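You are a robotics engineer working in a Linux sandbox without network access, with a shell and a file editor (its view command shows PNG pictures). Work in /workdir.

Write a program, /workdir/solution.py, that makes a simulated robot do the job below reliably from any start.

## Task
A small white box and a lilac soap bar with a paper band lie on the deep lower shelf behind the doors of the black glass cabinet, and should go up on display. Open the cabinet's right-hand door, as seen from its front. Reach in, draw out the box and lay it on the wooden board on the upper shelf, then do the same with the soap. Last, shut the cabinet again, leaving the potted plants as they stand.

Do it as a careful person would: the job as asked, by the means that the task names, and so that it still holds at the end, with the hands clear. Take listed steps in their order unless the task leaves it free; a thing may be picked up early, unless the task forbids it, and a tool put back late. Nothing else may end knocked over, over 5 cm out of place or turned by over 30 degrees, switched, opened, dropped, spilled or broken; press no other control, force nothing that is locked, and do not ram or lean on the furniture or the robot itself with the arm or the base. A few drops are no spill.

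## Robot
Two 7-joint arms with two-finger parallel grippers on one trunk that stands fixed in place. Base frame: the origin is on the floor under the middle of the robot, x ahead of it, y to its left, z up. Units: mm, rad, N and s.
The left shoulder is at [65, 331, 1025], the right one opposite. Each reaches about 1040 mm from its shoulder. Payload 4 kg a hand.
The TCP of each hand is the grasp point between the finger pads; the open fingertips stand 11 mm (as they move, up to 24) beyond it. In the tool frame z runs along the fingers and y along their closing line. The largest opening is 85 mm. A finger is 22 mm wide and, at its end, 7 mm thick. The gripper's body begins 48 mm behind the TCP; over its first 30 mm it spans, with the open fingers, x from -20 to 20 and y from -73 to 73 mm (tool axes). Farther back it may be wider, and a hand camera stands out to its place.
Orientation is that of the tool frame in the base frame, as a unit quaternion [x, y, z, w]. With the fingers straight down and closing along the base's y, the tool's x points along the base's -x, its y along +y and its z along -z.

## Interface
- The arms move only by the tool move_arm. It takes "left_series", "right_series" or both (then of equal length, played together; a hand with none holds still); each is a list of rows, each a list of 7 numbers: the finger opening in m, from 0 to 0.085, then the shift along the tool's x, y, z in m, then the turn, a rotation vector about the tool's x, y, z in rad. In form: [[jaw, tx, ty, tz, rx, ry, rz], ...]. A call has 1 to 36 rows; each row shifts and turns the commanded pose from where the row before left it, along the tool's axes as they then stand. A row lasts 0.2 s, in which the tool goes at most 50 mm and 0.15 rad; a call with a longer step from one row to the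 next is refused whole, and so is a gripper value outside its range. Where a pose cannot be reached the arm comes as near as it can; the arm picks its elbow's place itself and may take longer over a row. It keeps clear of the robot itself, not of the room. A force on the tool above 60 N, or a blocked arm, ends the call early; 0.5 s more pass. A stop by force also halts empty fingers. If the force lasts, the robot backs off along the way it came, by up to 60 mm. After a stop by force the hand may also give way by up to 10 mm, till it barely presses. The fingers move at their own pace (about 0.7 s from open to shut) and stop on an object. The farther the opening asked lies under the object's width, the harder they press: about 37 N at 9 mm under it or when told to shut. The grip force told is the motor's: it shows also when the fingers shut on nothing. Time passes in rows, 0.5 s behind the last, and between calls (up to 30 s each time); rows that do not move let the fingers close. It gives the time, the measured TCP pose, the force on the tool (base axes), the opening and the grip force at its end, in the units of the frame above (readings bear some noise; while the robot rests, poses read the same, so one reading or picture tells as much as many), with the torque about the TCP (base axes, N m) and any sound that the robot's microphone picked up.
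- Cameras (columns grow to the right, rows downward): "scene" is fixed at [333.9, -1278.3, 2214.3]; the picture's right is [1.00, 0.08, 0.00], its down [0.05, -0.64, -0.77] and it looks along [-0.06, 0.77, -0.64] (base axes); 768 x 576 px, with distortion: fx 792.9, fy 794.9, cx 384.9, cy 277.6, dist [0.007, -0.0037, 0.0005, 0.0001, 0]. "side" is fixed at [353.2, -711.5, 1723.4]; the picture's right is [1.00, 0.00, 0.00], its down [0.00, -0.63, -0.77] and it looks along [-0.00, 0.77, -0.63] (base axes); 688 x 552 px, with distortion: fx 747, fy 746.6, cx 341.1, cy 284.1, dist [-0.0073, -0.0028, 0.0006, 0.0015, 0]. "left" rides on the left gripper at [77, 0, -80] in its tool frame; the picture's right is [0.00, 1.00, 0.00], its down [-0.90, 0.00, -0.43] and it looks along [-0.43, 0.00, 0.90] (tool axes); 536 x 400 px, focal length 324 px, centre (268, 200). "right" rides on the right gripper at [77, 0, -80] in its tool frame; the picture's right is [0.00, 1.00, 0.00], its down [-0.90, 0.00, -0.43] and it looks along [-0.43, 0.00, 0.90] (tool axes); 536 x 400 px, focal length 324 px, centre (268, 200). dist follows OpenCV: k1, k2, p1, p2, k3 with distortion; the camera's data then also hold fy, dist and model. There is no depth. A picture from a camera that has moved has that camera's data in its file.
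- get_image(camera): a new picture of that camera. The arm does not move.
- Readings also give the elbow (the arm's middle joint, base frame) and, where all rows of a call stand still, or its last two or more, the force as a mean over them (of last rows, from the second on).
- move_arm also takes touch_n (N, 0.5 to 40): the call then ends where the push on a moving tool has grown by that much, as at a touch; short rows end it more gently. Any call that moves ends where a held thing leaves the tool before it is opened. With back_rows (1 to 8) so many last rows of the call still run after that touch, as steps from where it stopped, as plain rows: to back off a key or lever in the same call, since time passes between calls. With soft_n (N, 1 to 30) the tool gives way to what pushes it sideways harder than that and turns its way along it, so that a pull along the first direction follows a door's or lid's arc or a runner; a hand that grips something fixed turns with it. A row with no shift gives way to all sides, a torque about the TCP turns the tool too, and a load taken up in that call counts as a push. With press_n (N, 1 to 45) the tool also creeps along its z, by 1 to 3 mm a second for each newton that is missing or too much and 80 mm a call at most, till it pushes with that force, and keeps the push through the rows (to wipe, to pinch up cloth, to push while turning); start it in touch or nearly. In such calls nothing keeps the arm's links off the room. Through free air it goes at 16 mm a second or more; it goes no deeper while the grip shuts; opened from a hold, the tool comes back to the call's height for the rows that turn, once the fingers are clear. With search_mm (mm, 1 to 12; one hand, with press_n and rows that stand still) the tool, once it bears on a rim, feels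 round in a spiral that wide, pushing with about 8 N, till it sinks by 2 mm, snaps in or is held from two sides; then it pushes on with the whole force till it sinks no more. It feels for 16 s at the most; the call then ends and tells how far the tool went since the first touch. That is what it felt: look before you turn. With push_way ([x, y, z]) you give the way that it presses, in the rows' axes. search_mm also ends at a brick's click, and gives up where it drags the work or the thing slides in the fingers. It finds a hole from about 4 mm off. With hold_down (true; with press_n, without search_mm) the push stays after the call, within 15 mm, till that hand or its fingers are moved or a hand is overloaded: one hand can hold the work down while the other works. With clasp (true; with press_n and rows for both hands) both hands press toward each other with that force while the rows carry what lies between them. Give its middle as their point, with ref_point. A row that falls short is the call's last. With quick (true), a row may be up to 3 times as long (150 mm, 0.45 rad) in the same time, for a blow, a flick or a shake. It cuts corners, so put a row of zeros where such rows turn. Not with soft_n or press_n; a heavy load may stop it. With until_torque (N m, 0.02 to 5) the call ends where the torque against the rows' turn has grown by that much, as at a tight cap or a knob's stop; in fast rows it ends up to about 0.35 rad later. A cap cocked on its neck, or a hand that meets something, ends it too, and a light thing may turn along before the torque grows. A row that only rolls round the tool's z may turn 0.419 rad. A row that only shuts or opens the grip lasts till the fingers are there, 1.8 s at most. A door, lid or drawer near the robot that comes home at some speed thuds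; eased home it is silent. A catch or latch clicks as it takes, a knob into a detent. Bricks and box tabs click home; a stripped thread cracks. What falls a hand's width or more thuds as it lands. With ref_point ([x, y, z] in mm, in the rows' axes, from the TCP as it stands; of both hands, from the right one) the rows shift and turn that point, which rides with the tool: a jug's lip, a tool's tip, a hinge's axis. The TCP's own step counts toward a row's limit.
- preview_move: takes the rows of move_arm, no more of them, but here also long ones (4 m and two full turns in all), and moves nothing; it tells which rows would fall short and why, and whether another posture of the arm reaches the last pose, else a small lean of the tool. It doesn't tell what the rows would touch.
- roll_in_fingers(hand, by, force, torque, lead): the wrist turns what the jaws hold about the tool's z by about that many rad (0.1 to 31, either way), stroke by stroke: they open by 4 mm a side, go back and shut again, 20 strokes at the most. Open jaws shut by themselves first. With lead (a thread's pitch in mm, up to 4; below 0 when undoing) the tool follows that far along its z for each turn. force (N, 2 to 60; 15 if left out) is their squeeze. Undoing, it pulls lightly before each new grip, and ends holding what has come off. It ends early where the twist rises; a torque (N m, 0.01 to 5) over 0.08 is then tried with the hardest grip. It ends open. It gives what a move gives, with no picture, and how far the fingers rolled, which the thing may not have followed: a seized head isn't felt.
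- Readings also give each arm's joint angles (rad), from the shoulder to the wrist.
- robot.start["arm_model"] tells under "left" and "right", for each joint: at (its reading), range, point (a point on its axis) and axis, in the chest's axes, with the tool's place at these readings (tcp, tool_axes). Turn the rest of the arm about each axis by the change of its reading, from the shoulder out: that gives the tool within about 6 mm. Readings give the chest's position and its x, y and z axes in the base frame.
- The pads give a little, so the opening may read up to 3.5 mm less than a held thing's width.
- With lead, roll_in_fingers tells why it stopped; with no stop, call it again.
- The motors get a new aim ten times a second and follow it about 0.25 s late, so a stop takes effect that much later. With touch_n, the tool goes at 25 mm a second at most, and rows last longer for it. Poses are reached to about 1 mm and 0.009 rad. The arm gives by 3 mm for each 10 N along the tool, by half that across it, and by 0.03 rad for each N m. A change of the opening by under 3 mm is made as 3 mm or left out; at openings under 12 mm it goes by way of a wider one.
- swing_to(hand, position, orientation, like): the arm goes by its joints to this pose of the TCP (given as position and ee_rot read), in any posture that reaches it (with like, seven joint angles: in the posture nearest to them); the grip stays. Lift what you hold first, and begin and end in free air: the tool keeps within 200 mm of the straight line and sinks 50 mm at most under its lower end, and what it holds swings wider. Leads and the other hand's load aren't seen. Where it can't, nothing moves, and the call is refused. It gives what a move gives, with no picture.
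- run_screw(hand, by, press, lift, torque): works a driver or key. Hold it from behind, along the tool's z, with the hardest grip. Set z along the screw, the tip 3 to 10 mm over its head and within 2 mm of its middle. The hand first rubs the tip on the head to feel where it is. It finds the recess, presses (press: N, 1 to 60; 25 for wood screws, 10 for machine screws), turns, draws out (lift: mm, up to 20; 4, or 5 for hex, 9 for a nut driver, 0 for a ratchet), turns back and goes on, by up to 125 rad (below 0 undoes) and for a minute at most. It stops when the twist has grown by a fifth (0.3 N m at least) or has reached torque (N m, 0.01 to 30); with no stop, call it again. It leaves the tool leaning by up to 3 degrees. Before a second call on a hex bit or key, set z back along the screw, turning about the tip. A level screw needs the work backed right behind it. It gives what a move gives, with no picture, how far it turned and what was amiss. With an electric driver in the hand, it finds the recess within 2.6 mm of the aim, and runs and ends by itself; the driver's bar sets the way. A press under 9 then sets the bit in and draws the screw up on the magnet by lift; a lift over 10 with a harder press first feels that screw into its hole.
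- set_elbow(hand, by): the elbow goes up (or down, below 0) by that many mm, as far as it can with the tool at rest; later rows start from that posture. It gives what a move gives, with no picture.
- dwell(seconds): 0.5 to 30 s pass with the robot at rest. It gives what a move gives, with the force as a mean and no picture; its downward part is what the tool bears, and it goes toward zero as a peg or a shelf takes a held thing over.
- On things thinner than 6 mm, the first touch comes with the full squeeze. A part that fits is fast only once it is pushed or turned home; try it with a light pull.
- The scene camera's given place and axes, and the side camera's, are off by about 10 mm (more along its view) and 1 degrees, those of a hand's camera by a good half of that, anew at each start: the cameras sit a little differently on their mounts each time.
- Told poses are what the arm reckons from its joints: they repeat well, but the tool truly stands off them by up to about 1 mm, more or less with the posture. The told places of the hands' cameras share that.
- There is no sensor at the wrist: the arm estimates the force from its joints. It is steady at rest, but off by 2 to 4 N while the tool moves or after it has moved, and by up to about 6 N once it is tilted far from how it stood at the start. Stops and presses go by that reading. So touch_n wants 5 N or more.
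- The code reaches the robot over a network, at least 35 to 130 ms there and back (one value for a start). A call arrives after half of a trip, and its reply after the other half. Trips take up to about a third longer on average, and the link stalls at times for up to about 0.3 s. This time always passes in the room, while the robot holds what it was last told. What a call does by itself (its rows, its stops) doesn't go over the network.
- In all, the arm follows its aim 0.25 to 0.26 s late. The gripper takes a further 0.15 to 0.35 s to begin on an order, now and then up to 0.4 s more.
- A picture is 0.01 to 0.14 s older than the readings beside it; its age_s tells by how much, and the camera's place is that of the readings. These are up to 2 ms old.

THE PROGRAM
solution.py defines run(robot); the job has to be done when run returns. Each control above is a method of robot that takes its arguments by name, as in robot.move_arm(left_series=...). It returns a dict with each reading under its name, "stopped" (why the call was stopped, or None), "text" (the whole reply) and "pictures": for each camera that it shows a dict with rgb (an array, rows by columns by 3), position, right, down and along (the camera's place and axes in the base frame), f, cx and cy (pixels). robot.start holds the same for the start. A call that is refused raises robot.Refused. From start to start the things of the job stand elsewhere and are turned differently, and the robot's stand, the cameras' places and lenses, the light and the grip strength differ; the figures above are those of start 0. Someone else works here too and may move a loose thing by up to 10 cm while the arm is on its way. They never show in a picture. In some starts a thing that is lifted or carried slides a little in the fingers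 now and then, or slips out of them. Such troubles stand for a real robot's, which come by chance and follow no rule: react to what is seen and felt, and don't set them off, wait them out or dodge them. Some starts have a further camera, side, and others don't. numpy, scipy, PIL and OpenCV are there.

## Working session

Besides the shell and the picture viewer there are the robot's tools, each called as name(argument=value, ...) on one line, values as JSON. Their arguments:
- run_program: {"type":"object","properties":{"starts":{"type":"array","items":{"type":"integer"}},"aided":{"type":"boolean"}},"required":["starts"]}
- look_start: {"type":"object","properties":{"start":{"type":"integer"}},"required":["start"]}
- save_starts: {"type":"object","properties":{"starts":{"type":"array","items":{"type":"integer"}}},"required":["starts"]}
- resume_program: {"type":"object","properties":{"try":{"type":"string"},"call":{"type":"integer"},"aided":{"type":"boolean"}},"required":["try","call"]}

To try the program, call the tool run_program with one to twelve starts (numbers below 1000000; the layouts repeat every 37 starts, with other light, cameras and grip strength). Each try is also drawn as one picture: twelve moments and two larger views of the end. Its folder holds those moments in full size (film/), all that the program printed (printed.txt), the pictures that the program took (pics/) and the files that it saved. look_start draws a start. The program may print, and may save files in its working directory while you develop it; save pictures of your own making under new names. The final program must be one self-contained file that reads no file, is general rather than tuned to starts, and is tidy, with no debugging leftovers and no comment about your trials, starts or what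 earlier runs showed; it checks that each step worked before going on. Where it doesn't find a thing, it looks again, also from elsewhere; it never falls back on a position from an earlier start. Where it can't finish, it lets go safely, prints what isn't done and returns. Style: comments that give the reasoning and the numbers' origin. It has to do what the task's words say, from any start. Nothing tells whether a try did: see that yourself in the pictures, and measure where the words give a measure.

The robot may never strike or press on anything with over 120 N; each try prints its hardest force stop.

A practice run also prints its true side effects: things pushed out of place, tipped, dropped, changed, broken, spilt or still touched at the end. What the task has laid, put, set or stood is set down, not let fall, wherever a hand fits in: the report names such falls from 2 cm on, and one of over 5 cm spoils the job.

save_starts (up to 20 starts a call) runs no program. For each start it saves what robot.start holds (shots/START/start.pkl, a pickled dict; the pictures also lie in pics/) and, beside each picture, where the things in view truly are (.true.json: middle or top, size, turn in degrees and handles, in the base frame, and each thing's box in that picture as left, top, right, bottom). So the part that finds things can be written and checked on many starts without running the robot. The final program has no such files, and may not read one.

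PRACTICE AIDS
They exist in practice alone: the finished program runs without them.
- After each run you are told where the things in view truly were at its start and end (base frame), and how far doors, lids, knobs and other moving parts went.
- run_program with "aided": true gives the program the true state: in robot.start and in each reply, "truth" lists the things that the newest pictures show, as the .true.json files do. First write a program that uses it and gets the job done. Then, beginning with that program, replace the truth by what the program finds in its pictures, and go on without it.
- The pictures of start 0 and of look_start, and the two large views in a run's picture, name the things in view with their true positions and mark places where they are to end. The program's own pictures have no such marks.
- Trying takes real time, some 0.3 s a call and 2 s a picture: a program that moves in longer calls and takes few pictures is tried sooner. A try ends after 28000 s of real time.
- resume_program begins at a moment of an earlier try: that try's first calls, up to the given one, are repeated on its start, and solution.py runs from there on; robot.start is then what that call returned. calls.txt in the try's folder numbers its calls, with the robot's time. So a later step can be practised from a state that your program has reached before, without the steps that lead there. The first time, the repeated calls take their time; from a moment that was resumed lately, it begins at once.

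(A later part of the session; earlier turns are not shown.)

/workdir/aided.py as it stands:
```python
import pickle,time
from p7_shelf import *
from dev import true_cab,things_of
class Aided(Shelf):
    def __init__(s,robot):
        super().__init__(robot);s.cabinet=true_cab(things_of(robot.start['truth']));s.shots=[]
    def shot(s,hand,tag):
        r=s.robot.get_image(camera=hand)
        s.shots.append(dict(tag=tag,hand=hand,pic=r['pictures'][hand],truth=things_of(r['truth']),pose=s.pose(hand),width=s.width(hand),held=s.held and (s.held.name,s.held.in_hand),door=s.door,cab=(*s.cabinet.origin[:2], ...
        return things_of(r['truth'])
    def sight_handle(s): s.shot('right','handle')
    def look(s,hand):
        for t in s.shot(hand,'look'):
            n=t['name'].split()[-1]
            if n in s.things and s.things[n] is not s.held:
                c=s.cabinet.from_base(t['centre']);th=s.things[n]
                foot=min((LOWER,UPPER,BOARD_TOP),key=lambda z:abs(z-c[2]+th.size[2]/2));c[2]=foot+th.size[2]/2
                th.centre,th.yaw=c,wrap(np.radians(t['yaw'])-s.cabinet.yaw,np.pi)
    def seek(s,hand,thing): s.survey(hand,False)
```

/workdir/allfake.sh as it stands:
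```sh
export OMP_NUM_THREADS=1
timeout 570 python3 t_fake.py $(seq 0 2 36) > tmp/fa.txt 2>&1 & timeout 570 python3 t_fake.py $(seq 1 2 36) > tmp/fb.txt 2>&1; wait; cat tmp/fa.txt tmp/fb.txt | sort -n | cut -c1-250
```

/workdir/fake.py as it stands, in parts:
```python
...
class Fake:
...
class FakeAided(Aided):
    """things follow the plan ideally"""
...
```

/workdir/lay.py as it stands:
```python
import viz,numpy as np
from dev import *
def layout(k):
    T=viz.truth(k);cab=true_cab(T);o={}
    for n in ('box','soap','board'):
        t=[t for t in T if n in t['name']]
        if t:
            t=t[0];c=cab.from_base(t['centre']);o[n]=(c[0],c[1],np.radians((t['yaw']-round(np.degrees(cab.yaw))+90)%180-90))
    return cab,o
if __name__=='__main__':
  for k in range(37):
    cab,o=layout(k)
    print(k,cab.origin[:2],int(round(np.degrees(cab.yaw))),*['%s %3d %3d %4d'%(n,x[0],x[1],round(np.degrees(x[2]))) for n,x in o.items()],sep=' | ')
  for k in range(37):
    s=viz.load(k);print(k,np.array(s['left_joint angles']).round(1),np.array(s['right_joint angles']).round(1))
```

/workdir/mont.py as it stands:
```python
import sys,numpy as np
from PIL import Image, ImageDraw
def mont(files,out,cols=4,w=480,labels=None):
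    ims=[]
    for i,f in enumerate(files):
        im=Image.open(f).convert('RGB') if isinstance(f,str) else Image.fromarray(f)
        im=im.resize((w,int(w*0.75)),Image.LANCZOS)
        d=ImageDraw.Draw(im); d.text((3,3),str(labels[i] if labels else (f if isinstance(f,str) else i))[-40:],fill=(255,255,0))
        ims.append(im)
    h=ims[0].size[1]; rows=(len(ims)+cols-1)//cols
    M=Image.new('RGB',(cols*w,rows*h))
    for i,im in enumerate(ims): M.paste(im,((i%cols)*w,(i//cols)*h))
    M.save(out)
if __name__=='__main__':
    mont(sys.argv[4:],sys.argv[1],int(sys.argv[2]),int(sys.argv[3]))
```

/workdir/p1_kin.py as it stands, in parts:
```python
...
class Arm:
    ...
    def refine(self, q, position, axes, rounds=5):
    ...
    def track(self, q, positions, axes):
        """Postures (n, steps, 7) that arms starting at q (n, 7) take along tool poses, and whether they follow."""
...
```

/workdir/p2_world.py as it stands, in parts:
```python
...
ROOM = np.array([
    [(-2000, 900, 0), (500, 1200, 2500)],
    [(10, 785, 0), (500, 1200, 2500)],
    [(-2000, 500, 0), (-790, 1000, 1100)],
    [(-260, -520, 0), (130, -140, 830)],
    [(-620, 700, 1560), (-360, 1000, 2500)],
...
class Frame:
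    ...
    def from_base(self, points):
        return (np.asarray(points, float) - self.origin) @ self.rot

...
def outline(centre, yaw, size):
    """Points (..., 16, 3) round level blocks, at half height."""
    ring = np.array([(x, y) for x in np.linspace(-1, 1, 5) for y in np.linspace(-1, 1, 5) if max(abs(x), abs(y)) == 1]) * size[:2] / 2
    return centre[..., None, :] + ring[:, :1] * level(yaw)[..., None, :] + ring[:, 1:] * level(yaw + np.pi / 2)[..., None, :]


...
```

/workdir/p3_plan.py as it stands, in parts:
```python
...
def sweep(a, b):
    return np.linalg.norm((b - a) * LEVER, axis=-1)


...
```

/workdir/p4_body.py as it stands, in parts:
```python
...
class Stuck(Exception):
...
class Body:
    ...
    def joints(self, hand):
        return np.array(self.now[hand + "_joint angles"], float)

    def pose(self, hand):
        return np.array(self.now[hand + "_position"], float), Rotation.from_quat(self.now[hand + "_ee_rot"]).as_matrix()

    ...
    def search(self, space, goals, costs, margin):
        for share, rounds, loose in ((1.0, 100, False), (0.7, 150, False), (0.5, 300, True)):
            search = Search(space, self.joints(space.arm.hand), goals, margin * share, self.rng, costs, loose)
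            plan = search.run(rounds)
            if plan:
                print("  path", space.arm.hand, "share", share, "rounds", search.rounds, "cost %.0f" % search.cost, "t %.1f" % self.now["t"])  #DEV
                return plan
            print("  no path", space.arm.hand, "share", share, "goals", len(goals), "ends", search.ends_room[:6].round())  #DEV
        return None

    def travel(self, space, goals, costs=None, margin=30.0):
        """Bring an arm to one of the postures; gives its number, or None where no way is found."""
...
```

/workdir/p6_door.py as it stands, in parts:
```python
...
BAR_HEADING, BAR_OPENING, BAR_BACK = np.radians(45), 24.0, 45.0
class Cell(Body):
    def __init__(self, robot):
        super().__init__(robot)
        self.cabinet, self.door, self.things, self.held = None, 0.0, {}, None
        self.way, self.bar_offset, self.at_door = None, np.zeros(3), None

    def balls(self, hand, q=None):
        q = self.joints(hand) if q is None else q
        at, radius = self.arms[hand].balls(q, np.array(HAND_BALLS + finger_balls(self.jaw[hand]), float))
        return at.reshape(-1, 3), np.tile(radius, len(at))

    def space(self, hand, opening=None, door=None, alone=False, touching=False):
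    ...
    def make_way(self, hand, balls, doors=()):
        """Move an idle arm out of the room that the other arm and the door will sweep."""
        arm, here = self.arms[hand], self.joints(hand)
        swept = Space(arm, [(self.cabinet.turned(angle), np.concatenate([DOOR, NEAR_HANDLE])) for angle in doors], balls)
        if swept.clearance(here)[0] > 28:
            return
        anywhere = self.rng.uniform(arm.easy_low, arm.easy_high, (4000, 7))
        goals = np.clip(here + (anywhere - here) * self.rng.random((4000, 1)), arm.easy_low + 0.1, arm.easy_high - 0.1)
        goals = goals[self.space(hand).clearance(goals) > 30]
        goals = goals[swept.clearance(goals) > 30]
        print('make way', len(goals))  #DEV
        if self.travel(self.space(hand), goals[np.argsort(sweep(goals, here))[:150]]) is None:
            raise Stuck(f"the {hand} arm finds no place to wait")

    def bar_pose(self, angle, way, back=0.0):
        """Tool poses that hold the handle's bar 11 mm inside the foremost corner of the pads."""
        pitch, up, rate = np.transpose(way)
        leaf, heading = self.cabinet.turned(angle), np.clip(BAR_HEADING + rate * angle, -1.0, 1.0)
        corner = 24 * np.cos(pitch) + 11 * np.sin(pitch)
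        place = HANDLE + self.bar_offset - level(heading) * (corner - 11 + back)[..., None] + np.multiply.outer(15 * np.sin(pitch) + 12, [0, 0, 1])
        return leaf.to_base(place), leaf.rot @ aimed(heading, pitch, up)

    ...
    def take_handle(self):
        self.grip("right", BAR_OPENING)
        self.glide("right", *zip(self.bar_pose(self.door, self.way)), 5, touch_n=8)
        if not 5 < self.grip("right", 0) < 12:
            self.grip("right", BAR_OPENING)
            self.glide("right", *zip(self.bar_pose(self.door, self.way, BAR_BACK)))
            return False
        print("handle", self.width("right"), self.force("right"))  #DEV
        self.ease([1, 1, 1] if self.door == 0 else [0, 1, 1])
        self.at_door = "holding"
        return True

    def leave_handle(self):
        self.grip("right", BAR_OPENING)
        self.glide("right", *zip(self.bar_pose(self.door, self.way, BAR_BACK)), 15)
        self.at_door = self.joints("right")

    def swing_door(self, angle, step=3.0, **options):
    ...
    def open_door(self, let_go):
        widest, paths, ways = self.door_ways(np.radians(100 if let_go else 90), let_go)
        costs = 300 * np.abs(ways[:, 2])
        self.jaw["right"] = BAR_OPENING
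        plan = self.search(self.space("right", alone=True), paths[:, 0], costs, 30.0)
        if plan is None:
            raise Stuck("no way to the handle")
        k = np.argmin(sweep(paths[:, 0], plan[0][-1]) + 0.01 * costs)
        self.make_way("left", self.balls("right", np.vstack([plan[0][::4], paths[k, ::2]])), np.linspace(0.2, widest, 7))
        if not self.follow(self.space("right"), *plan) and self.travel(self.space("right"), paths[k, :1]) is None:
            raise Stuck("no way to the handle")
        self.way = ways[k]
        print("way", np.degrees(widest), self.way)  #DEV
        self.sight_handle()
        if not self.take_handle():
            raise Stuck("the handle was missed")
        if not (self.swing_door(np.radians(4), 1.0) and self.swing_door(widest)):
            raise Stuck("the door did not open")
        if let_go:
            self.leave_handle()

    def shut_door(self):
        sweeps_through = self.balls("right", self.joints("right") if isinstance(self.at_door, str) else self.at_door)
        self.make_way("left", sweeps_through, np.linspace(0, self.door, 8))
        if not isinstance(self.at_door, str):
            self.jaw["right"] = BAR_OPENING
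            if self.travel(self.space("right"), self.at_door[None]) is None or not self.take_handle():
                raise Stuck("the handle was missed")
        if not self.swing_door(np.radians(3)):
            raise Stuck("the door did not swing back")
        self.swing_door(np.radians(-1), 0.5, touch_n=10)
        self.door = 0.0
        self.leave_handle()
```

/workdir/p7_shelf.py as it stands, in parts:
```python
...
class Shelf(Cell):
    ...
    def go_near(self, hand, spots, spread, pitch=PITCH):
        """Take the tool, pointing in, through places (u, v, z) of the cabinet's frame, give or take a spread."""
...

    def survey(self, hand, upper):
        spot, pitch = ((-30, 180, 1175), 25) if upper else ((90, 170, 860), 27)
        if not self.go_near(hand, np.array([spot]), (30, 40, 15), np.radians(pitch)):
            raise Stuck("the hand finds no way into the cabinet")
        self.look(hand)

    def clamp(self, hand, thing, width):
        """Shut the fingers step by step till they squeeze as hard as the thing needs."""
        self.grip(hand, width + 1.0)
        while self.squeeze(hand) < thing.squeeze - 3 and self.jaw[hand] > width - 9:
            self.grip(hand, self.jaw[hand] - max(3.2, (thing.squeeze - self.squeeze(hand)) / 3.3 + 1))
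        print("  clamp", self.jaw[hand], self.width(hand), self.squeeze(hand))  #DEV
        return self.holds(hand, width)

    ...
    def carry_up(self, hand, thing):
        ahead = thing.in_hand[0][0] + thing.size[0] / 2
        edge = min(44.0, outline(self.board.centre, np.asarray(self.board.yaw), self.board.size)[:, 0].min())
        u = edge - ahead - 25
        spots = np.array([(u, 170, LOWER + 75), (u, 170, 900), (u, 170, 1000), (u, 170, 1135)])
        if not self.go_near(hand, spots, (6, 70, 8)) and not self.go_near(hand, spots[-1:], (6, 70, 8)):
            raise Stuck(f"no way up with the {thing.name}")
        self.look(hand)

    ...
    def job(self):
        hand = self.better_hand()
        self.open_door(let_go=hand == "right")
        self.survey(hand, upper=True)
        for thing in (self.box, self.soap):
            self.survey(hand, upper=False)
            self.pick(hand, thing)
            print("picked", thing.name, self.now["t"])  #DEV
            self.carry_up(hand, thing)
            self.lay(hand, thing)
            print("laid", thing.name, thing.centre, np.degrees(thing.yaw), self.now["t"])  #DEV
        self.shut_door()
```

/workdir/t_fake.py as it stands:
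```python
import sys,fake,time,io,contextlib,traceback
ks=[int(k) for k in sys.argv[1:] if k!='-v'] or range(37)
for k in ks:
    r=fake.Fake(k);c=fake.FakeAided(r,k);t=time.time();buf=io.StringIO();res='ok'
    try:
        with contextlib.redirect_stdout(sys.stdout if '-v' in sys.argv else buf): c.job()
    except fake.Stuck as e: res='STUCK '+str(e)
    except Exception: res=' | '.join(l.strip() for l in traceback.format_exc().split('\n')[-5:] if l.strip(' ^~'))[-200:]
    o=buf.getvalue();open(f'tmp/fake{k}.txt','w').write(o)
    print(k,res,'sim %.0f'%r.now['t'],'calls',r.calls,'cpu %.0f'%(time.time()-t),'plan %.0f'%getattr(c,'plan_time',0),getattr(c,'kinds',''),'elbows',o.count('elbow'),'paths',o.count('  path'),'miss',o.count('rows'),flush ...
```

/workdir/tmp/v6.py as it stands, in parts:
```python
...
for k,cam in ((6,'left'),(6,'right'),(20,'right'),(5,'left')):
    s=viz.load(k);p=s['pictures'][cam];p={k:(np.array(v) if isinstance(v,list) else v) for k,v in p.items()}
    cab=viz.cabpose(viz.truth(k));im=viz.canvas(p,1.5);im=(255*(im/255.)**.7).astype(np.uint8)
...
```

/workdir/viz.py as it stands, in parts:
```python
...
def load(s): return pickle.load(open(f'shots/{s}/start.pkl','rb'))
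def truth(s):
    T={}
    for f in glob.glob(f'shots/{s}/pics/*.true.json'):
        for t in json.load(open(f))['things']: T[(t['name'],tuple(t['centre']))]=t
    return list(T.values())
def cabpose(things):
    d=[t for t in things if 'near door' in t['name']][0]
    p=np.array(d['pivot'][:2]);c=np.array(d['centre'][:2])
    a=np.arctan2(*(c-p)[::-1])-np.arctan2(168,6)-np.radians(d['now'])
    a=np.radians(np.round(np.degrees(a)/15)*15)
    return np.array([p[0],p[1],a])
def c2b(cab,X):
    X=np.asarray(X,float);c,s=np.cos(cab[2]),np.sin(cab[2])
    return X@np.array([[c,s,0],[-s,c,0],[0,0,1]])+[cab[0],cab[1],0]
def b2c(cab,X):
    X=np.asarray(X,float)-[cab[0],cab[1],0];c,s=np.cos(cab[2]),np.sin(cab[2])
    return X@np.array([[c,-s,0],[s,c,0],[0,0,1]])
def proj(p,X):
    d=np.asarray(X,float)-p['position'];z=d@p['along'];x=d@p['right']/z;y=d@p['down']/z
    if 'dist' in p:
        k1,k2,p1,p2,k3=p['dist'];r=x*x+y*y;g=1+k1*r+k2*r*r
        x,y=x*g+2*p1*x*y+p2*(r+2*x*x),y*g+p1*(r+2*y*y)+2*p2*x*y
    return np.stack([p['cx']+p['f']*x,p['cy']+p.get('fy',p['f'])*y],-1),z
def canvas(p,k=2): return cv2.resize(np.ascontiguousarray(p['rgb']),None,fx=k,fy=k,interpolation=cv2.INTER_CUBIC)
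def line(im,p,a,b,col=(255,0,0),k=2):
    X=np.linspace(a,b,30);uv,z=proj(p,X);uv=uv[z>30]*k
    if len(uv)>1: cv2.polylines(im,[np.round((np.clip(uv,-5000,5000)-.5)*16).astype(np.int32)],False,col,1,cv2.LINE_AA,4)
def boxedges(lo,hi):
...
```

```bash
cd /workdir && export OMP_NUM_THREADS=1 && python3 - <<'E'
s=open('p6_door.py').read()
s=s.replace("        self.way = ways[k]\n","        self.way, self.open_grips = ways[k], (paths[:, -1], ways)\n")
s=s.replace('self.at_door = "holding"','self.at_door = True').replace('        self.at_door = self.joints("right")\n','        self.at_door = False\n').replace("self.way, self.bar_offset, self.at_door = None, np.zeros(3), None","self.way, self.open_grips, self.bar_offset, self.at_door = None, None, np.zeros(3), False")
a=s.index("        sweeps_through =");b=s.index("        if not self.swing_door(np.radians(3))")
s=s[:a]+'''        if not self.at_door:
            q, ways = self.open_grips
            q, good = self.arms["right"].refine(q, *self.bar_pose(self.door, ways, BAR_BACK), 8)
            self.jaw["right"] = BAR_OPENING
            k = self.travel(self.space("right"), q[good])
            if k is None:
                raise Stuck("no way back to the handle")
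            self.way = ways[good][k]
            self.sight_handle()
            if not self.take_handle():
                raise Stuck("the handle was missed")
        angles = np.linspace(self.door, 0, 12)
        path = self.arms["right"].track(self.joints("right"), *map(np.array, zip(*(self.bar_pose(a, self.way) for a in angles))))[0][0]
        self.make_way("left", self.balls("right", path), angles)
'''+s[b:]
open('p6_door.py','w').write(s)
s=open('p4_body.py').read()
s=s.replace("(0.7, 150, False), (0.5, 300, True))","(0.7, 150, False), (0.7, 300, False), (0.5, 600, True))")
open('p4_body.py','w').write(s)
s=open('p7_shelf.py').read()
a=s.index("    def survey(");b=s.index("    def clamp(")
s=s[:a]+'''    def front_edge(self):
        """How far out the upper shelf, or the board on it, stands."""
        if self.board.centre is None:
            return 10.0
        return min(44.0, outline(self.board.centre, np.asarray(self.board.yaw), self.board.size)[:, 0].min())

    def survey(self, hand, upper):
        spots, u = [(-30, 180, 1175)] if upper else [(90, 170, 860)], self.front_edge() - 60
        if not upper and self.pose(hand)[0][2] > UPPER:
            spots = [(u, 170, 1130), (u, 170, 1000), (u, 170, 860)] + spots
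        if not any(self.go_near(hand, np.array(way), (10, 45, 10), np.radians(26)) for way in (spots, spots[-1:])):
            raise Stuck("the hand finds no way into the cabinet")
        self.look(hand)

'''+s[b:]
s=s.replace("""        edge = min(44.0, outline(self.board.centre, np.asarray(self.board.yaw), self.board.size)[:, 0].min())
        u = edge - ahead - 25
""","""        u = self.front_edge() - ahead - 25
""")
open('p7_shelf.py','w').write(s)
E
cat > solution.py <<'E'
import sys,pickle,time;sys.path.insert(0,'/workdir')
from aided import *
def run(robot):
    c=Aided(robot)
    try: c.job()
    finally:
        pickle.dump(c.log,open('log.pkl','wb'));pickle.dump(c.shots,open('shots.pkl','wb'))
E
bash allfake.sh | head -40
```

```text
0 ok sim 154 calls 70 cpu 14 plan 1 dgg elbows 4 paths 8 miss 1
1 ok sim 128 calls 59 cpu 7 plan 1 dgg elbows 1 paths 6 miss 0
2 ok sim 134 calls 59 cpu 18 plan 0 gg elbows 3 paths 9 miss 1
3 ok sim 140 calls 65 cpu 14 plan 0 gg elbows 6 paths 9 miss 1
4 ok sim 166 calls 74 cpu 16 plan 1 dgg elbows 4 paths 7 miss 0
5 ok sim 159 calls 68 cpu 14 plan 2 ddgg elbows 1 paths 10 miss 1
6 ok sim 192 calls 79 cpu 15 plan 2 ddgg elbows 6 paths 7 miss 0
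7 ok sim 180 calls 74 cpu 13 plan 2 dgdg elbows 2 paths 10 miss 0
8 STUCK the left arm finds no place to wait sim 156 calls 67 cpu 52 plan 3 ddgdg elbows 4 paths 10 miss 1
9 ok sim 165 calls 69 cpu 10 plan 1 dgg elbows 3 paths 9 miss 1
10 ok sim 167 calls 74 cpu 11 plan 1 gdg elbows 2 paths 8 miss 0
11 STUCK the left arm finds no place to wait sim 158 calls 64 cpu 43 plan 1 ddgg elbows 4 paths 9 miss 0
12 ok sim 140 calls 66 cpu 12 plan 2 dgdg elbows 1 paths 5 miss 0
13 ok sim 188 calls 79 cpu 26 plan 3 ddgdg elbows 2 paths 9 miss 1
14 ok sim 158 calls 71 cpu 10 plan 2 dgdg elbows 2 paths 7 miss 0
15 ok sim 167 calls 69 cpu 14 plan 0 gg elbows 2 paths 10 miss 1
16 ok sim 148 calls 63 cpu 24 plan 0 gg elbows 3 paths 9 miss 0
17 ok sim 123 calls 59 cpu 7 plan 1 gdg elbows 0 paths 4 miss 0
18 ok sim 125 calls 55 cpu 10 plan 0 gg elbows 0 paths 3 miss 0
19 ok sim 145 calls 68 cpu 11 plan 2 dgdg elbows 3 paths 6 miss 0
20 ok sim 150 calls 71 cpu 9 plan 2 ddgg elbows 4 paths 8 miss 0
21 ok sim 121 calls 57 cpu 7 plan 1 dgg elbows 1 paths 5 miss 0
22 ok sim 139 calls 65 cpu 10 plan 1 gdg elbows 2 paths 6 miss 0
23 ok sim 122 calls 54 cpu 8 plan 0 gg elbows 0 paths 6 miss 0
24 ok sim 156 calls 67 cpu 13 plan 1 dgg elbows 3 paths 9 miss 1
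25 ok sim 139 calls 62 cpu 20 plan 1 dgg elbows 3 paths 5 miss 0
26 ok sim 172 calls 71 cpu 12 plan 1 dgg elbows 3 paths 7 miss 0
27 ok sim 186 calls 74 cpu 14 plan 1 dgg elbows 3 paths 9 miss 0
28 ok sim 142 calls 68 cpu 9 plan 2 dgdg elbows 2 paths 7 miss 0
29 ok sim 164 calls 72 cpu 28 plan 3 dgdg elbows 2 paths 7 miss 0
30 ok sim 138 calls 65 cpu 8 plan 1 gdg elbows 2 paths 6 miss 0
31 ok sim 177 calls 74 cpu 13 plan 1 gdg elbows 1 paths 8 miss 0
32 ok sim 158 calls 66 cpu 20 plan 0 gg elbows 4 paths 9 miss 2
33 ok sim 146 calls 65 cpu 8 plan 1 dgg elbows 2 paths 6 miss 0
34 ok sim 230 calls 87 cpu 28 plan 2 ddgg elbows 2 paths 12 miss 1
35 ok sim 159 calls 74 cpu 13 plan 1 dgg elbows 3 paths 8 miss 0
36 ok sim 150 calls 67 cpu 25 plan 1 gdg elbows 3 paths 9 miss 1
```

```bash
cd /workdir && export OMP_NUM_THREADS=1 && python3 - <<'E'
s=open('p6_door.py').read()
s=s.replace("""        goals = np.clip(here + (anywhere - here) * self.rng.random((4000, 1)), arm.easy_low + 0.1, arm.easy_high - 0.1)
""","""        known = np.array([here, self.robot.start[hand + "_joint angles"]])[np.arange(4000) % 2]
        goals = np.clip(known + (anywhere - known) * self.rng.random((4000, 1)), arm.easy_low + 0.1, arm.easy_high - 0.1)
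""").replace("goals[np.argsort(sweep(goals, here))[:150]]","goals[:400]")
open('p6_door.py','w').write(s)
s=open('p7_shelf.py').read()
s=s.replace("""        self.shut_door()""","""        self.survey(hand, upper=True)
        self.shut_door()""")
open('p7_shelf.py','w').write(s)
E
python3 t_fake.py 8 11 9
```

```text
8 ok sim 204 calls 88 cpu 34 plan 3 ddgdg elbows 8 paths 12 miss 0
11 ok sim 180 calls 75 cpu 13 plan 1 ddgg elbows 4 paths 10 miss 0
9 ok sim 168 calls 70 cpu 10 plan 1 dgg elbows 3 paths 8 miss 0
```

run_program(starts=[13,20], aided=true)

```text
start 13: the program crashed; ended at 5 s after 1 calls; force stops 0; side effects: cabinet monstera~s34~leaf is still touched; picture: runs/020_start13/film.png
truly, at the start (base frame, mm): glass plant cabinet near door middle [529.0, -48.0, 1047.0], turned to 0.0 degrees (shut 0.0, open 105.0); tape refill box middle [821.0, 5.0, 756.0], turned 82.0 degrees; serving board middle [782.0, -49.0, 1056.0], turned 179.0 degrees; lavender soap middle [844.0, -106.0, 756.0], turned 45.0 degrees; glass plant cabinet far door middle [529.0, 288.0, 1047.0], turned to 0.0 degrees (shut 0.0, open 105.0); tiny pilea middle [651.0, 256.0, 1100.0], turned -45.0 degrees; tiny fern middle [677.0, 376.0, 1107.0], turned 160.0 degrees
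truly, at the end (base frame, mm): glass plant cabinet near door middle [529.0, -48.0, 1047.0], turned to 0.0 degrees (shut 0.0, open 105.0); tape refill box middle [821.0, 5.0, 756.0], turned 82.0 degrees; serving board middle [782.0, -49.0, 1056.0], turned 179.0 degrees; lavender soap middle [844.0, -106.0, 756.0], turned 45.0 degrees; glass plant cabinet far door middle [529.0, 288.0, 1047.0], turned to 0.0 degrees (shut 0.0, open 105.0); tiny pilea middle [651.0, 256.0, 1100.0], turned -45.0 degrees; tiny fern middle [677.0, 376.0, 1107.0], turned 160.0 degrees
truly, parts that move: glass plant cabinet near door turns from 0 (shut) to 105 (open) degrees: 0 at the start, 0 to 0 on the way, 0 at the end; glass plant cabinet far door turns from 0 (shut) to 105 (open) degrees: 0 at the start, 0 to 0 on the way, 0 at the end
coverage {'left': np.int64(162), 'right': np.int64(57)}
  path right share 1.0 rounds 3 cost 1673 t 0.0
make way 161
  path left share 1.0 rounds 39 cost 889 t 0.0
STOPPED stopped in row 3 (left hand): the arm was blocked; the commanded pose is now the measured one [ 1.4 -0.7  0. ]
Traceback (most recent call last):
  File "solution.py", line 5, in run
    try: c.job()
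         ~~~~~^^
  File "/workdir/p7_shelf.py", line 337, in job
    self.open_door(let_go=hand == "right")
    ~~~~~~~~~~~~~~^^^^^^^^^^^^^^^^^^^^^^^^
  File "/workdir/p6_door.py", line 123, in open_door
    self.make_way("left", self.balls("right", np.vstack([plan[0][::4], paths[k, ::2]])), np.linspace(0.2, widest, 7))
    ~~~~~~~~~~~~~^^^^^^^^^^^^^^^^^^^^^^^^^^^^^^^^^^^^^^^^^^^^^^^^^^^^^^^^^^^^^^^^^^^^^^^^^^^^^^^^^^^^^^^^^^^^^^^^^^^^
  File "/workdir/p6_door.py", line 41, in make_way
    if self.travel(self.space(hand), goals[:400]) is None:
       ~~~~~~~~~~~^^^^^^^^^^^^^^^^^^^^^^^^^^^^^^^
  File "/workdir/p4_body.py", line 119, in travel
    if self.follow(space, *plan):
       ~~~~~~~~~~~^^^^^^^^^^^^^^
  File "/workdir/p4_body.py", line 96, in follow
    raise Stopped(f"the {hand} arm was stopped on its way")
p4_body.Stopped: the left arm was stopped on its way

start 20: the program ran to its end; ended at 212 s after 103 calls; force stops 0; side effects: none; picture: runs/020_start20/film.png
truly, at the start (base frame, mm): glass plant cabinet near door middle [549.0, 128.0, 1047.0], turned to 0.0 degrees (shut 0.0, open 105.0); tape refill box middle [689.0, 362.0, 756.0], turned -21.0 degrees; serving board middle [679.0, 185.0, 1056.0], turned 114.0 degrees; lavender soap middle [807.0, 293.0, 756.0], turned 55.0 degrees; tiny pothos middle [516.0, 345.0, 795.0], turned 96.0 degrees
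truly, at the end (base frame, mm): glass plant cabinet near door middle [549.0, 128.0, 1047.0], turned to 0.0 degrees (shut 0.0, open 105.0); tape refill box middle [652.0, 241.0, 1076.0], turned -144.0 degrees; serving board middle [679.0, 185.0, 1056.0], turned 114.0 degrees; lavender soap middle [696.0, 160.0, 1076.0], turned 26.0 degrees; glass plant cabinet far door middle [312.0, 365.0, 1047.0], turned to 0.0 degrees (shut 0.0, open 105.0); tiny pilea middle [413.0, 421.0, 1100.0], turned 0.0 degrees; tiny fern middle [570.0, 399.0, 1105.0], turned 2.0 degrees; tiny pothos middle [516.0, 345.0, 795.0], turned 96.0 degrees; tiny fern middle [347.0, 526.0, 1107.0], turned -155.0 degrees
truly, parts that move: glass plant cabinet near door turns from 0 (shut) to 105 (open) degrees: 0 at the start, 0 to 90.2 on the way, 0 at the end; glass plant cabinet far door turns from 0 (shut) to 105 (open) degrees: 0 at the start, 0 to 0 on the way, 0 at the end
{'left': np.int64(173), 'right': np.int64(115)}
  path right share 1.0 rounds 1 cost 1078 t 0.0
make way 23
  path left share 1.0 rounds 0 cost 326 t 0.0
way 90.0 [ 0.611  1.    -1.125]
handle 8.0 [ 4.4 -1.2  0.5]
door 4.0 [ 0.5 -4.6  1.8] 8.0 [ 0.  -0.1  0. ] {}
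door 27.7 [ 0.7 -0.7 -0.6] 8.0 [ 0.  -0.4  0. ] {}
door 48.5 [-1.5  0.6  1. ] 8.0 [ 0.  -0.4  0. ] {}
door 69.2 [-1.8  5.1  0.7] 8.0 [ 0.  -0.4  0. ] {}
door 90.0 [-3.   2.3  0.5] 8.0 [ 0.  -0.1  0. ] {}
  path left share 1.0 rounds 15 cost 1970 t 27.6
  plans [None, None, 641]
  drag box [270. 235. 756.] -66 to [211. 242. 756.] -38 spread 57.0
  plans [None, None, 742]
  drag box [211. 247. 756.] -66 to [151. 122. 756.] 47 spread 57.0
  path left share 1.0 rounds 32 cost 1400 t 47.0
   elbow 70 miss 4
   pressing [ 3.5 -2.7  6.7]
   now [150.614 127.986 756.   ] 56.0
  plans [None, 295]
  drag box [151. 128. 756.] 56 to [134. 191. 756.] 20 spread 35.0
  path left share 1.0 rounds 17 cost 1262 t 73.5
   pressing [ 2.5 -2.2  7. ]
   now [133.643 191.626 756.   ] 29.999999999999993
  plans [None, 230]
  drag box [134. 192. 756.] 30 to [155. 191. 756.] 17 spread 21.0
  path left share 1.0 rounds 11 cost 1413 t 95.1
   pressing [ 1.8 -1.5  7.8]
   now [152.735 192.333 756.   ] 20.000000000000004
  plans [54]
  grasp box [153. 192. 756.] 20 heading 18 skew 2 along -8 open 70 
  path left share 1.0 rounds 1 cost 283 t 118.7
  clamp 34.07272727272727 39.2 14.9
picked box 129.4
  lay at [ 160.  175. 1076.] -9.0 cost 73.0
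  down [ 3.  -1.6  5.9] [ 150.26   175.999 1088.2  ]
laid box [ 158.392  175.362 1076.   ] -9.0 142.7
  plans [98]
  grasp soap [305. 103. 756.] 10 heading 4 skew 6 along -7 open 83 
  path left share 1.0 rounds 63 cost 2464 t 147.7
  clamp 40.375757575757575 50.0 27.4
picked soap 176.5
  lay at [ 133.   86. 1076.] -19.0 cost 37.0
STOPPED stopped in row 5 (left hand): the force on the tool changed by as much as was asked; the commanded pose now lies on the row's line, as far along as the tool got [ 2.3 -0.6  3.5]
  down [ 2.3 -0.6  3.5] [ 126.431   87.823 1088.7  ]
laid soap [ 132.229   86.974 1076.   ] -19.0 191.3
make way 30
  path left share 1.0 rounds 1 cost 416 t 193.1
door 66.8 [-1.4 -5.8  2.7] 8.0 [ 0.  -0.1  0. ] {}
door 43.6 [-1.6 -5.9  3.4] 8.0 [ 0.  -0.5  0. ] {}
door 23.3 [-1.3 -5.7  1. ] 8.0 [ 0.  -0.9  0.1] {}
door 3.0 [-0.9 -4.8  0.7] 8.0 [ 0.  -1.3  0.1] {}
door 0.8 [ 1.5 -4.5  0.3] 8.0 [ 0.  -1.6  0.1] {}
door -1.0 [-5.3 -5.5  1.3] 8.0 [ 0.  -1.8  0.1] {'heard': 'click'}
```

```bash
cd /workdir && cat > tmp/where.py <<'E'
import sys;sys.path.insert(0,'/workdir')
from fake import *
import re
run=sys.argv[1];k=int(re.search(r'start(\d+)',run).group(1))%37
L=pickle.load(open(f'runs/{run}/log.pkl','rb'));c=FakeAided(Fake(k),k)
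for e in L:
    if e[5] and 'as much as' not in e[5]:
        print(e[0],e[5],e[4]);at,r=c.balls(e[0],e[4]);X=np.c_[c.cabinet.from_base(at),r].round().astype(int)
        print(X[5:42].tolist())
E
python3 tmp/where.py 020_start13; python3 mont.py tmp/o.png 3 520 runs/020_start13/film/11* shots/13/pics/000_scene.png shots/1/pics/000_scene.png shots/16/pics/000_scene.png shots/36/pics/000_scene.png shots/34/pics/000_scene.png
```

```text
left stopped in row 3 (left hand): the arm was blocked; the commanded pose is now the measured one [ 0.4    0.316 -0.23   0.897  0.04   1.906  2.583]
[[-468, 534, 1025, 50], [-454, 568, 1025, 50], [-352, 486, 1426, 50], [-331, 515, 1424, 50], [-111, 318, 1538, 40], [-93, 345, 1537, 40], [-443, 550, 1077, 52], [-428, 544, 1125, 52], [-414, 538, 1172, 52], [-398, 531, 1225, 52], [-383, 525, 1277, 52], [-368, 519, 1324, 52], [-354, 513, 1372, 52], [-304, 468, 1445, 52], [-269, 444, 1461, 50], [-238, 423, 1475, 46], [-211, 405, 1487, 42], [-184, 387, 1500, 40], [-157, 369, 1512, 42], [-131, 351, 1524, 44], [-102, 330, 1500, 45], [-101, 328, 1466, 43], [-101, 327, 1432, 41], [-101, 325, 1398, 42], [-101, 323, 1356, 42], [-101, 322, 1328, 41], [-100, 339, 1300, 28], [-102, 303, 1301, 28], [-178, 325, 1308, 24], [-153, 324, 1328, 14], [-56, 320, 1324, 26], [-56, 321, 1344, 22], [-155, 349, 1389, 22], [-157, 305, 1391, 22], [-172, 356, 1389, 18], [-174, 300, 1391, 18], [-173, 328, 1390, 18]]
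```

View /workdir/tmp/o.png

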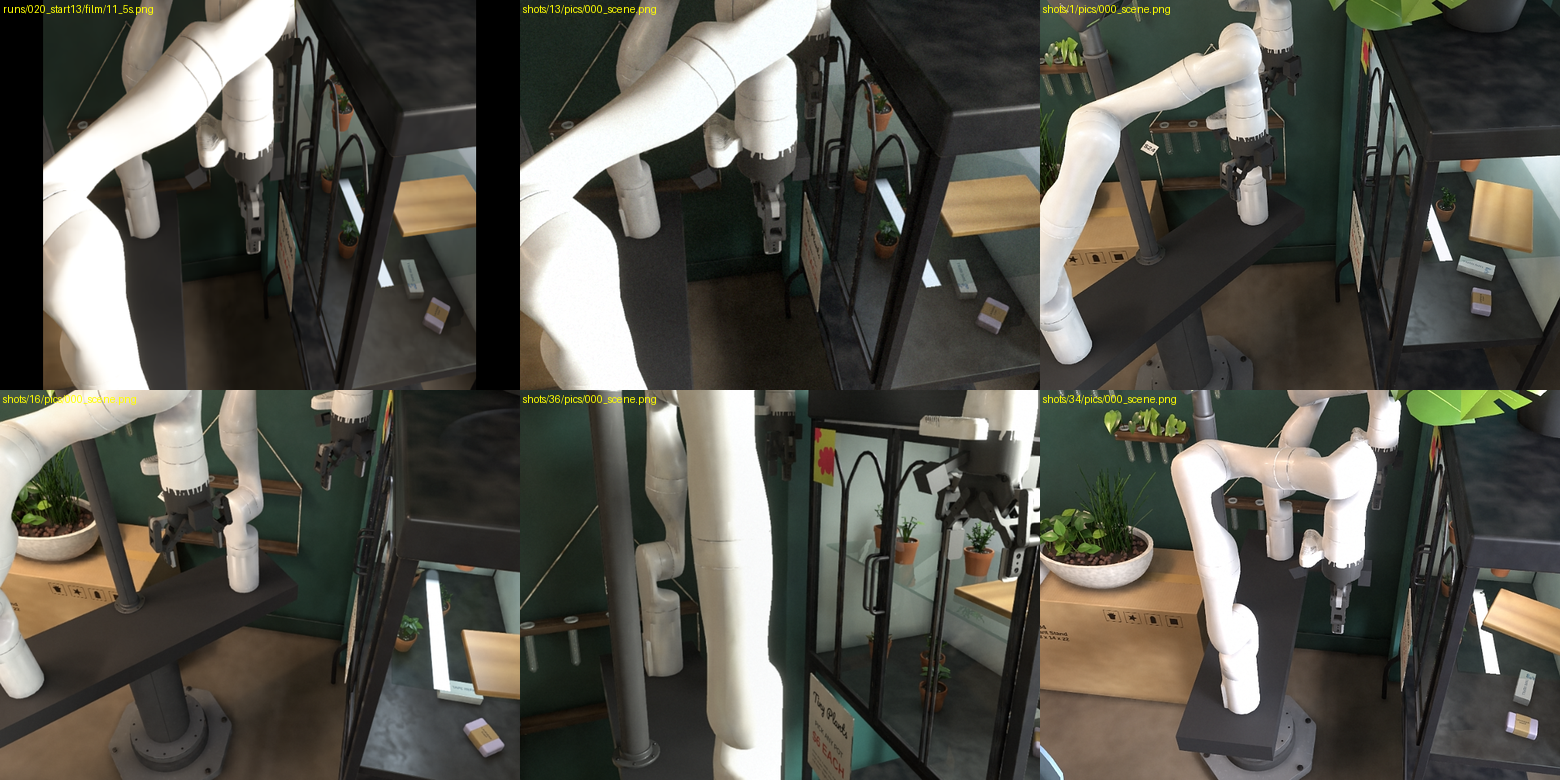

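```bash
cd /workdir && cat > tmp/v7.py <<'E'
import sys;sys.path.insert(0,'/workdir')
import pickle,viz,cv2,numpy as np
from PIL import Image
from p2_world import *
ims=[]
for k in range(37):
  s=viz.load(k);cab=viz.cabpose(viz.truth(k))
  for cam in ('scene','side'):
    if cam not in s['pictures']: continue
    p=s['pictures'][cam];p={k:(np.array(v) if isinstance(v,list) else v) for k,v in p.items()}
    uv,z=viz.proj(p,viz.c2b(cab,(0,330,1620)))
    if uv[1]>10 and 0<uv[0]<p['rgb'].shape[1]:
        im=viz.canvas(p,1)
        for B,col in ((ROOM[5],(255,0,0)),(ROOM[6],(255,255,0))):
            for a,b in viz.boxedges(*B): viz.line(im,p,viz.c2b(cab,a),viz.c2b(cab,b),col,1)
        x=int(np.clip(uv[0]-200,0,im.shape[1]-400));im=np.ascontiguousarray(im[:240,x:x+400]);cv2.putText(im,f'{k} {cam}',(5,15),0,.5,(255,255,255));ims.append(im)
print(len(ims))
ims=ims[:16]
while len(ims)%4: ims.append(ims[0]*0)
Image.fromarray(np.vstack([np.hstack(ims[i:i+4]) for i in range(0,len(ims),4)])).save('tmp/o.png')
E
python3 tmp/v7.py
```

```text
16
```

View /workdir/tmp/o.png

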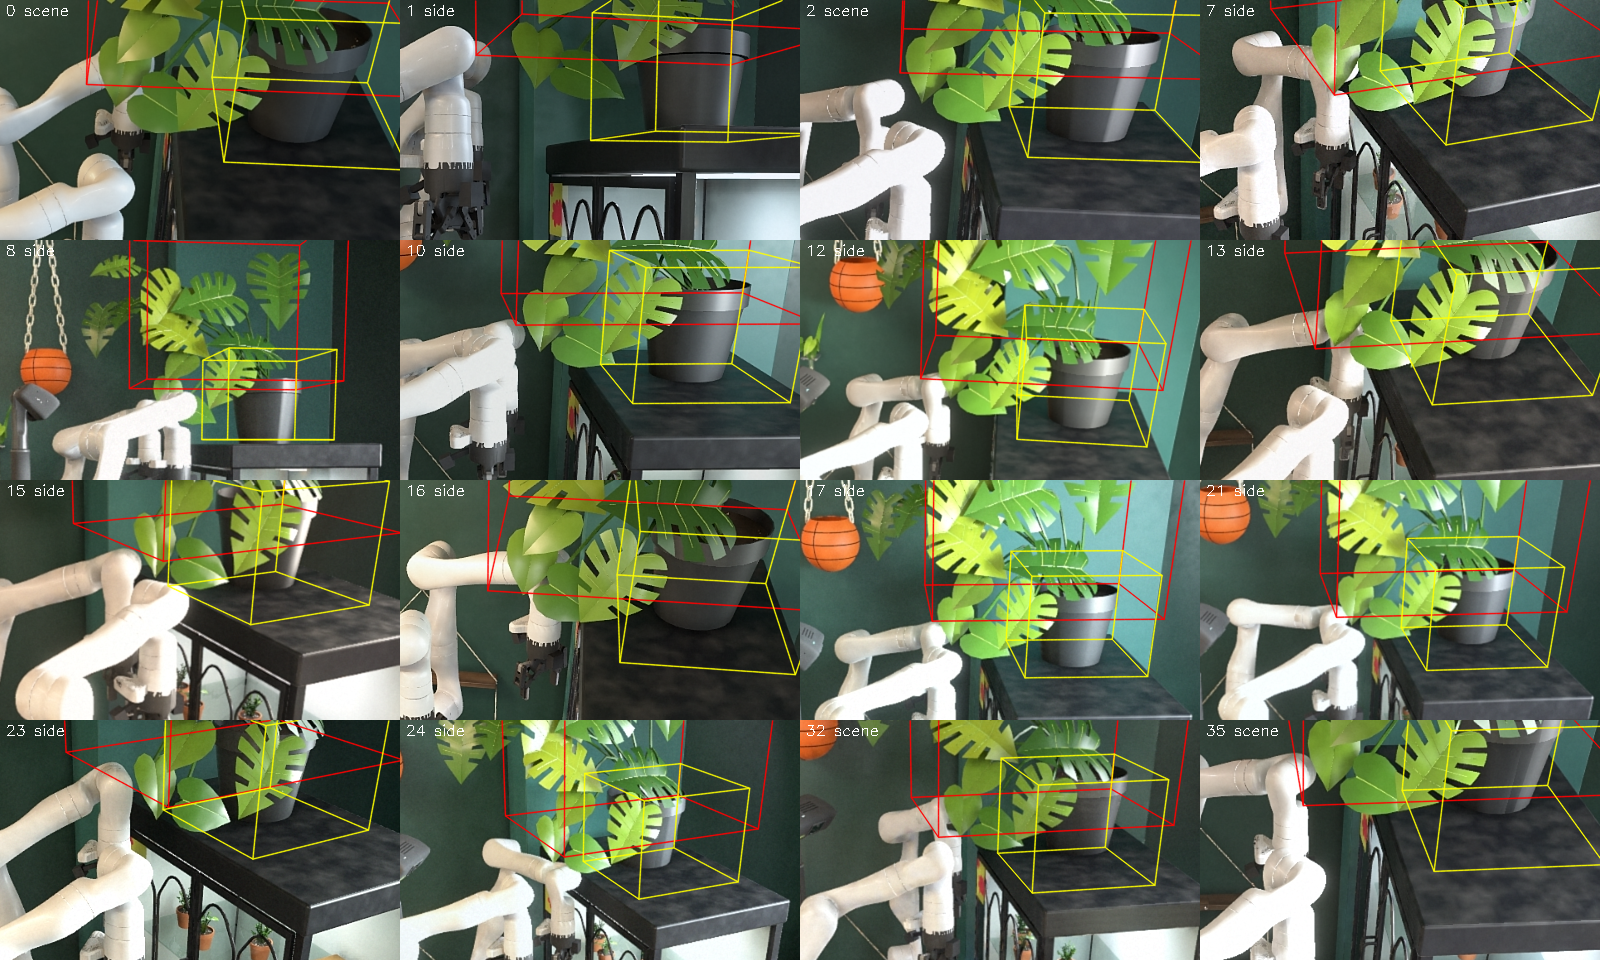

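```bash
cd /workdir && cat > tmp/v8.py <<'E'
import sys;sys.path.insert(0,'/workdir')
import viz,numpy as np
def ray(k,cam,x,y):
    s=viz.load(k);cab=viz.cabpose(viz.truth(k));p=s['pictures'][cam];p={k:(np.array(v) if isinstance(v,list) else v) for k,v in p.items()}
    uv,z=viz.proj(p,viz.c2b(cab,(0,330,1620)));x+=int(np.clip(uv[0]-200,0,p['rgb'].shape[1]-400))
    d=p['along']+p['right']*(x-p['cx'])/p['f']+p['down']*(y-p['cy'])/p['f'];o=viz.b2c(cab,p['position']);d=viz.b2c(cab,p['position']+d)-o
    return o,d/np.linalg.norm(d)
def tri(*a):
    R=[ray(*x) for x in a];A=sum(np.eye(3)-np.outer(d,d) for o,d in R);b=sum((np.eye(3)-np.outer(d,d))@o for o,d in R);X=np.linalg.solve(A,b)
    print(X.round(),[round(np.linalg.norm(np.cross(X-o,d))) for o,d in R])
tri((1,'side',130,90),(16,'side',135,88),(13,'side',135,105),(23,'side',160,100),(0,'scene',118,95),(35,'scene',135,70))
tri((1,'side',226,98),(23,'side',230,104),(15,'side',228,104),(13,'side',220,122),(0,'scene',216,130),(2,'scene',200,108))
tri((1,'side',135,32),(23,'side',146,45),(15,'side',146,36),(0,'scene',120,38),(35,'scene',128,18))
tri((1,'side',168,62),(23,'side',178,68),(15,'side',175,68),(0,'scene',147,92),(35,'scene',160,62),(13,'side',172,82))
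tri((8,'side',95,117),(12,'side',92,74),(17,'side',86,58),(24,'side',62,60))
E
python3 tmp/v8.py
```

```text
[-129.  319. 1517.] [19, 34, 12, 24, 27, 25]
[  24.  241. 1495.] [12, 1, 12, 11, 29, 27]
[-137.  330. 1625.] [18, 6, 22, 21, 18]
[ -79.  285. 1563.] [13, 12, 22, 41, 10, 19]
[-325.  536. 1708.] [6, 43, 36, 15]
```

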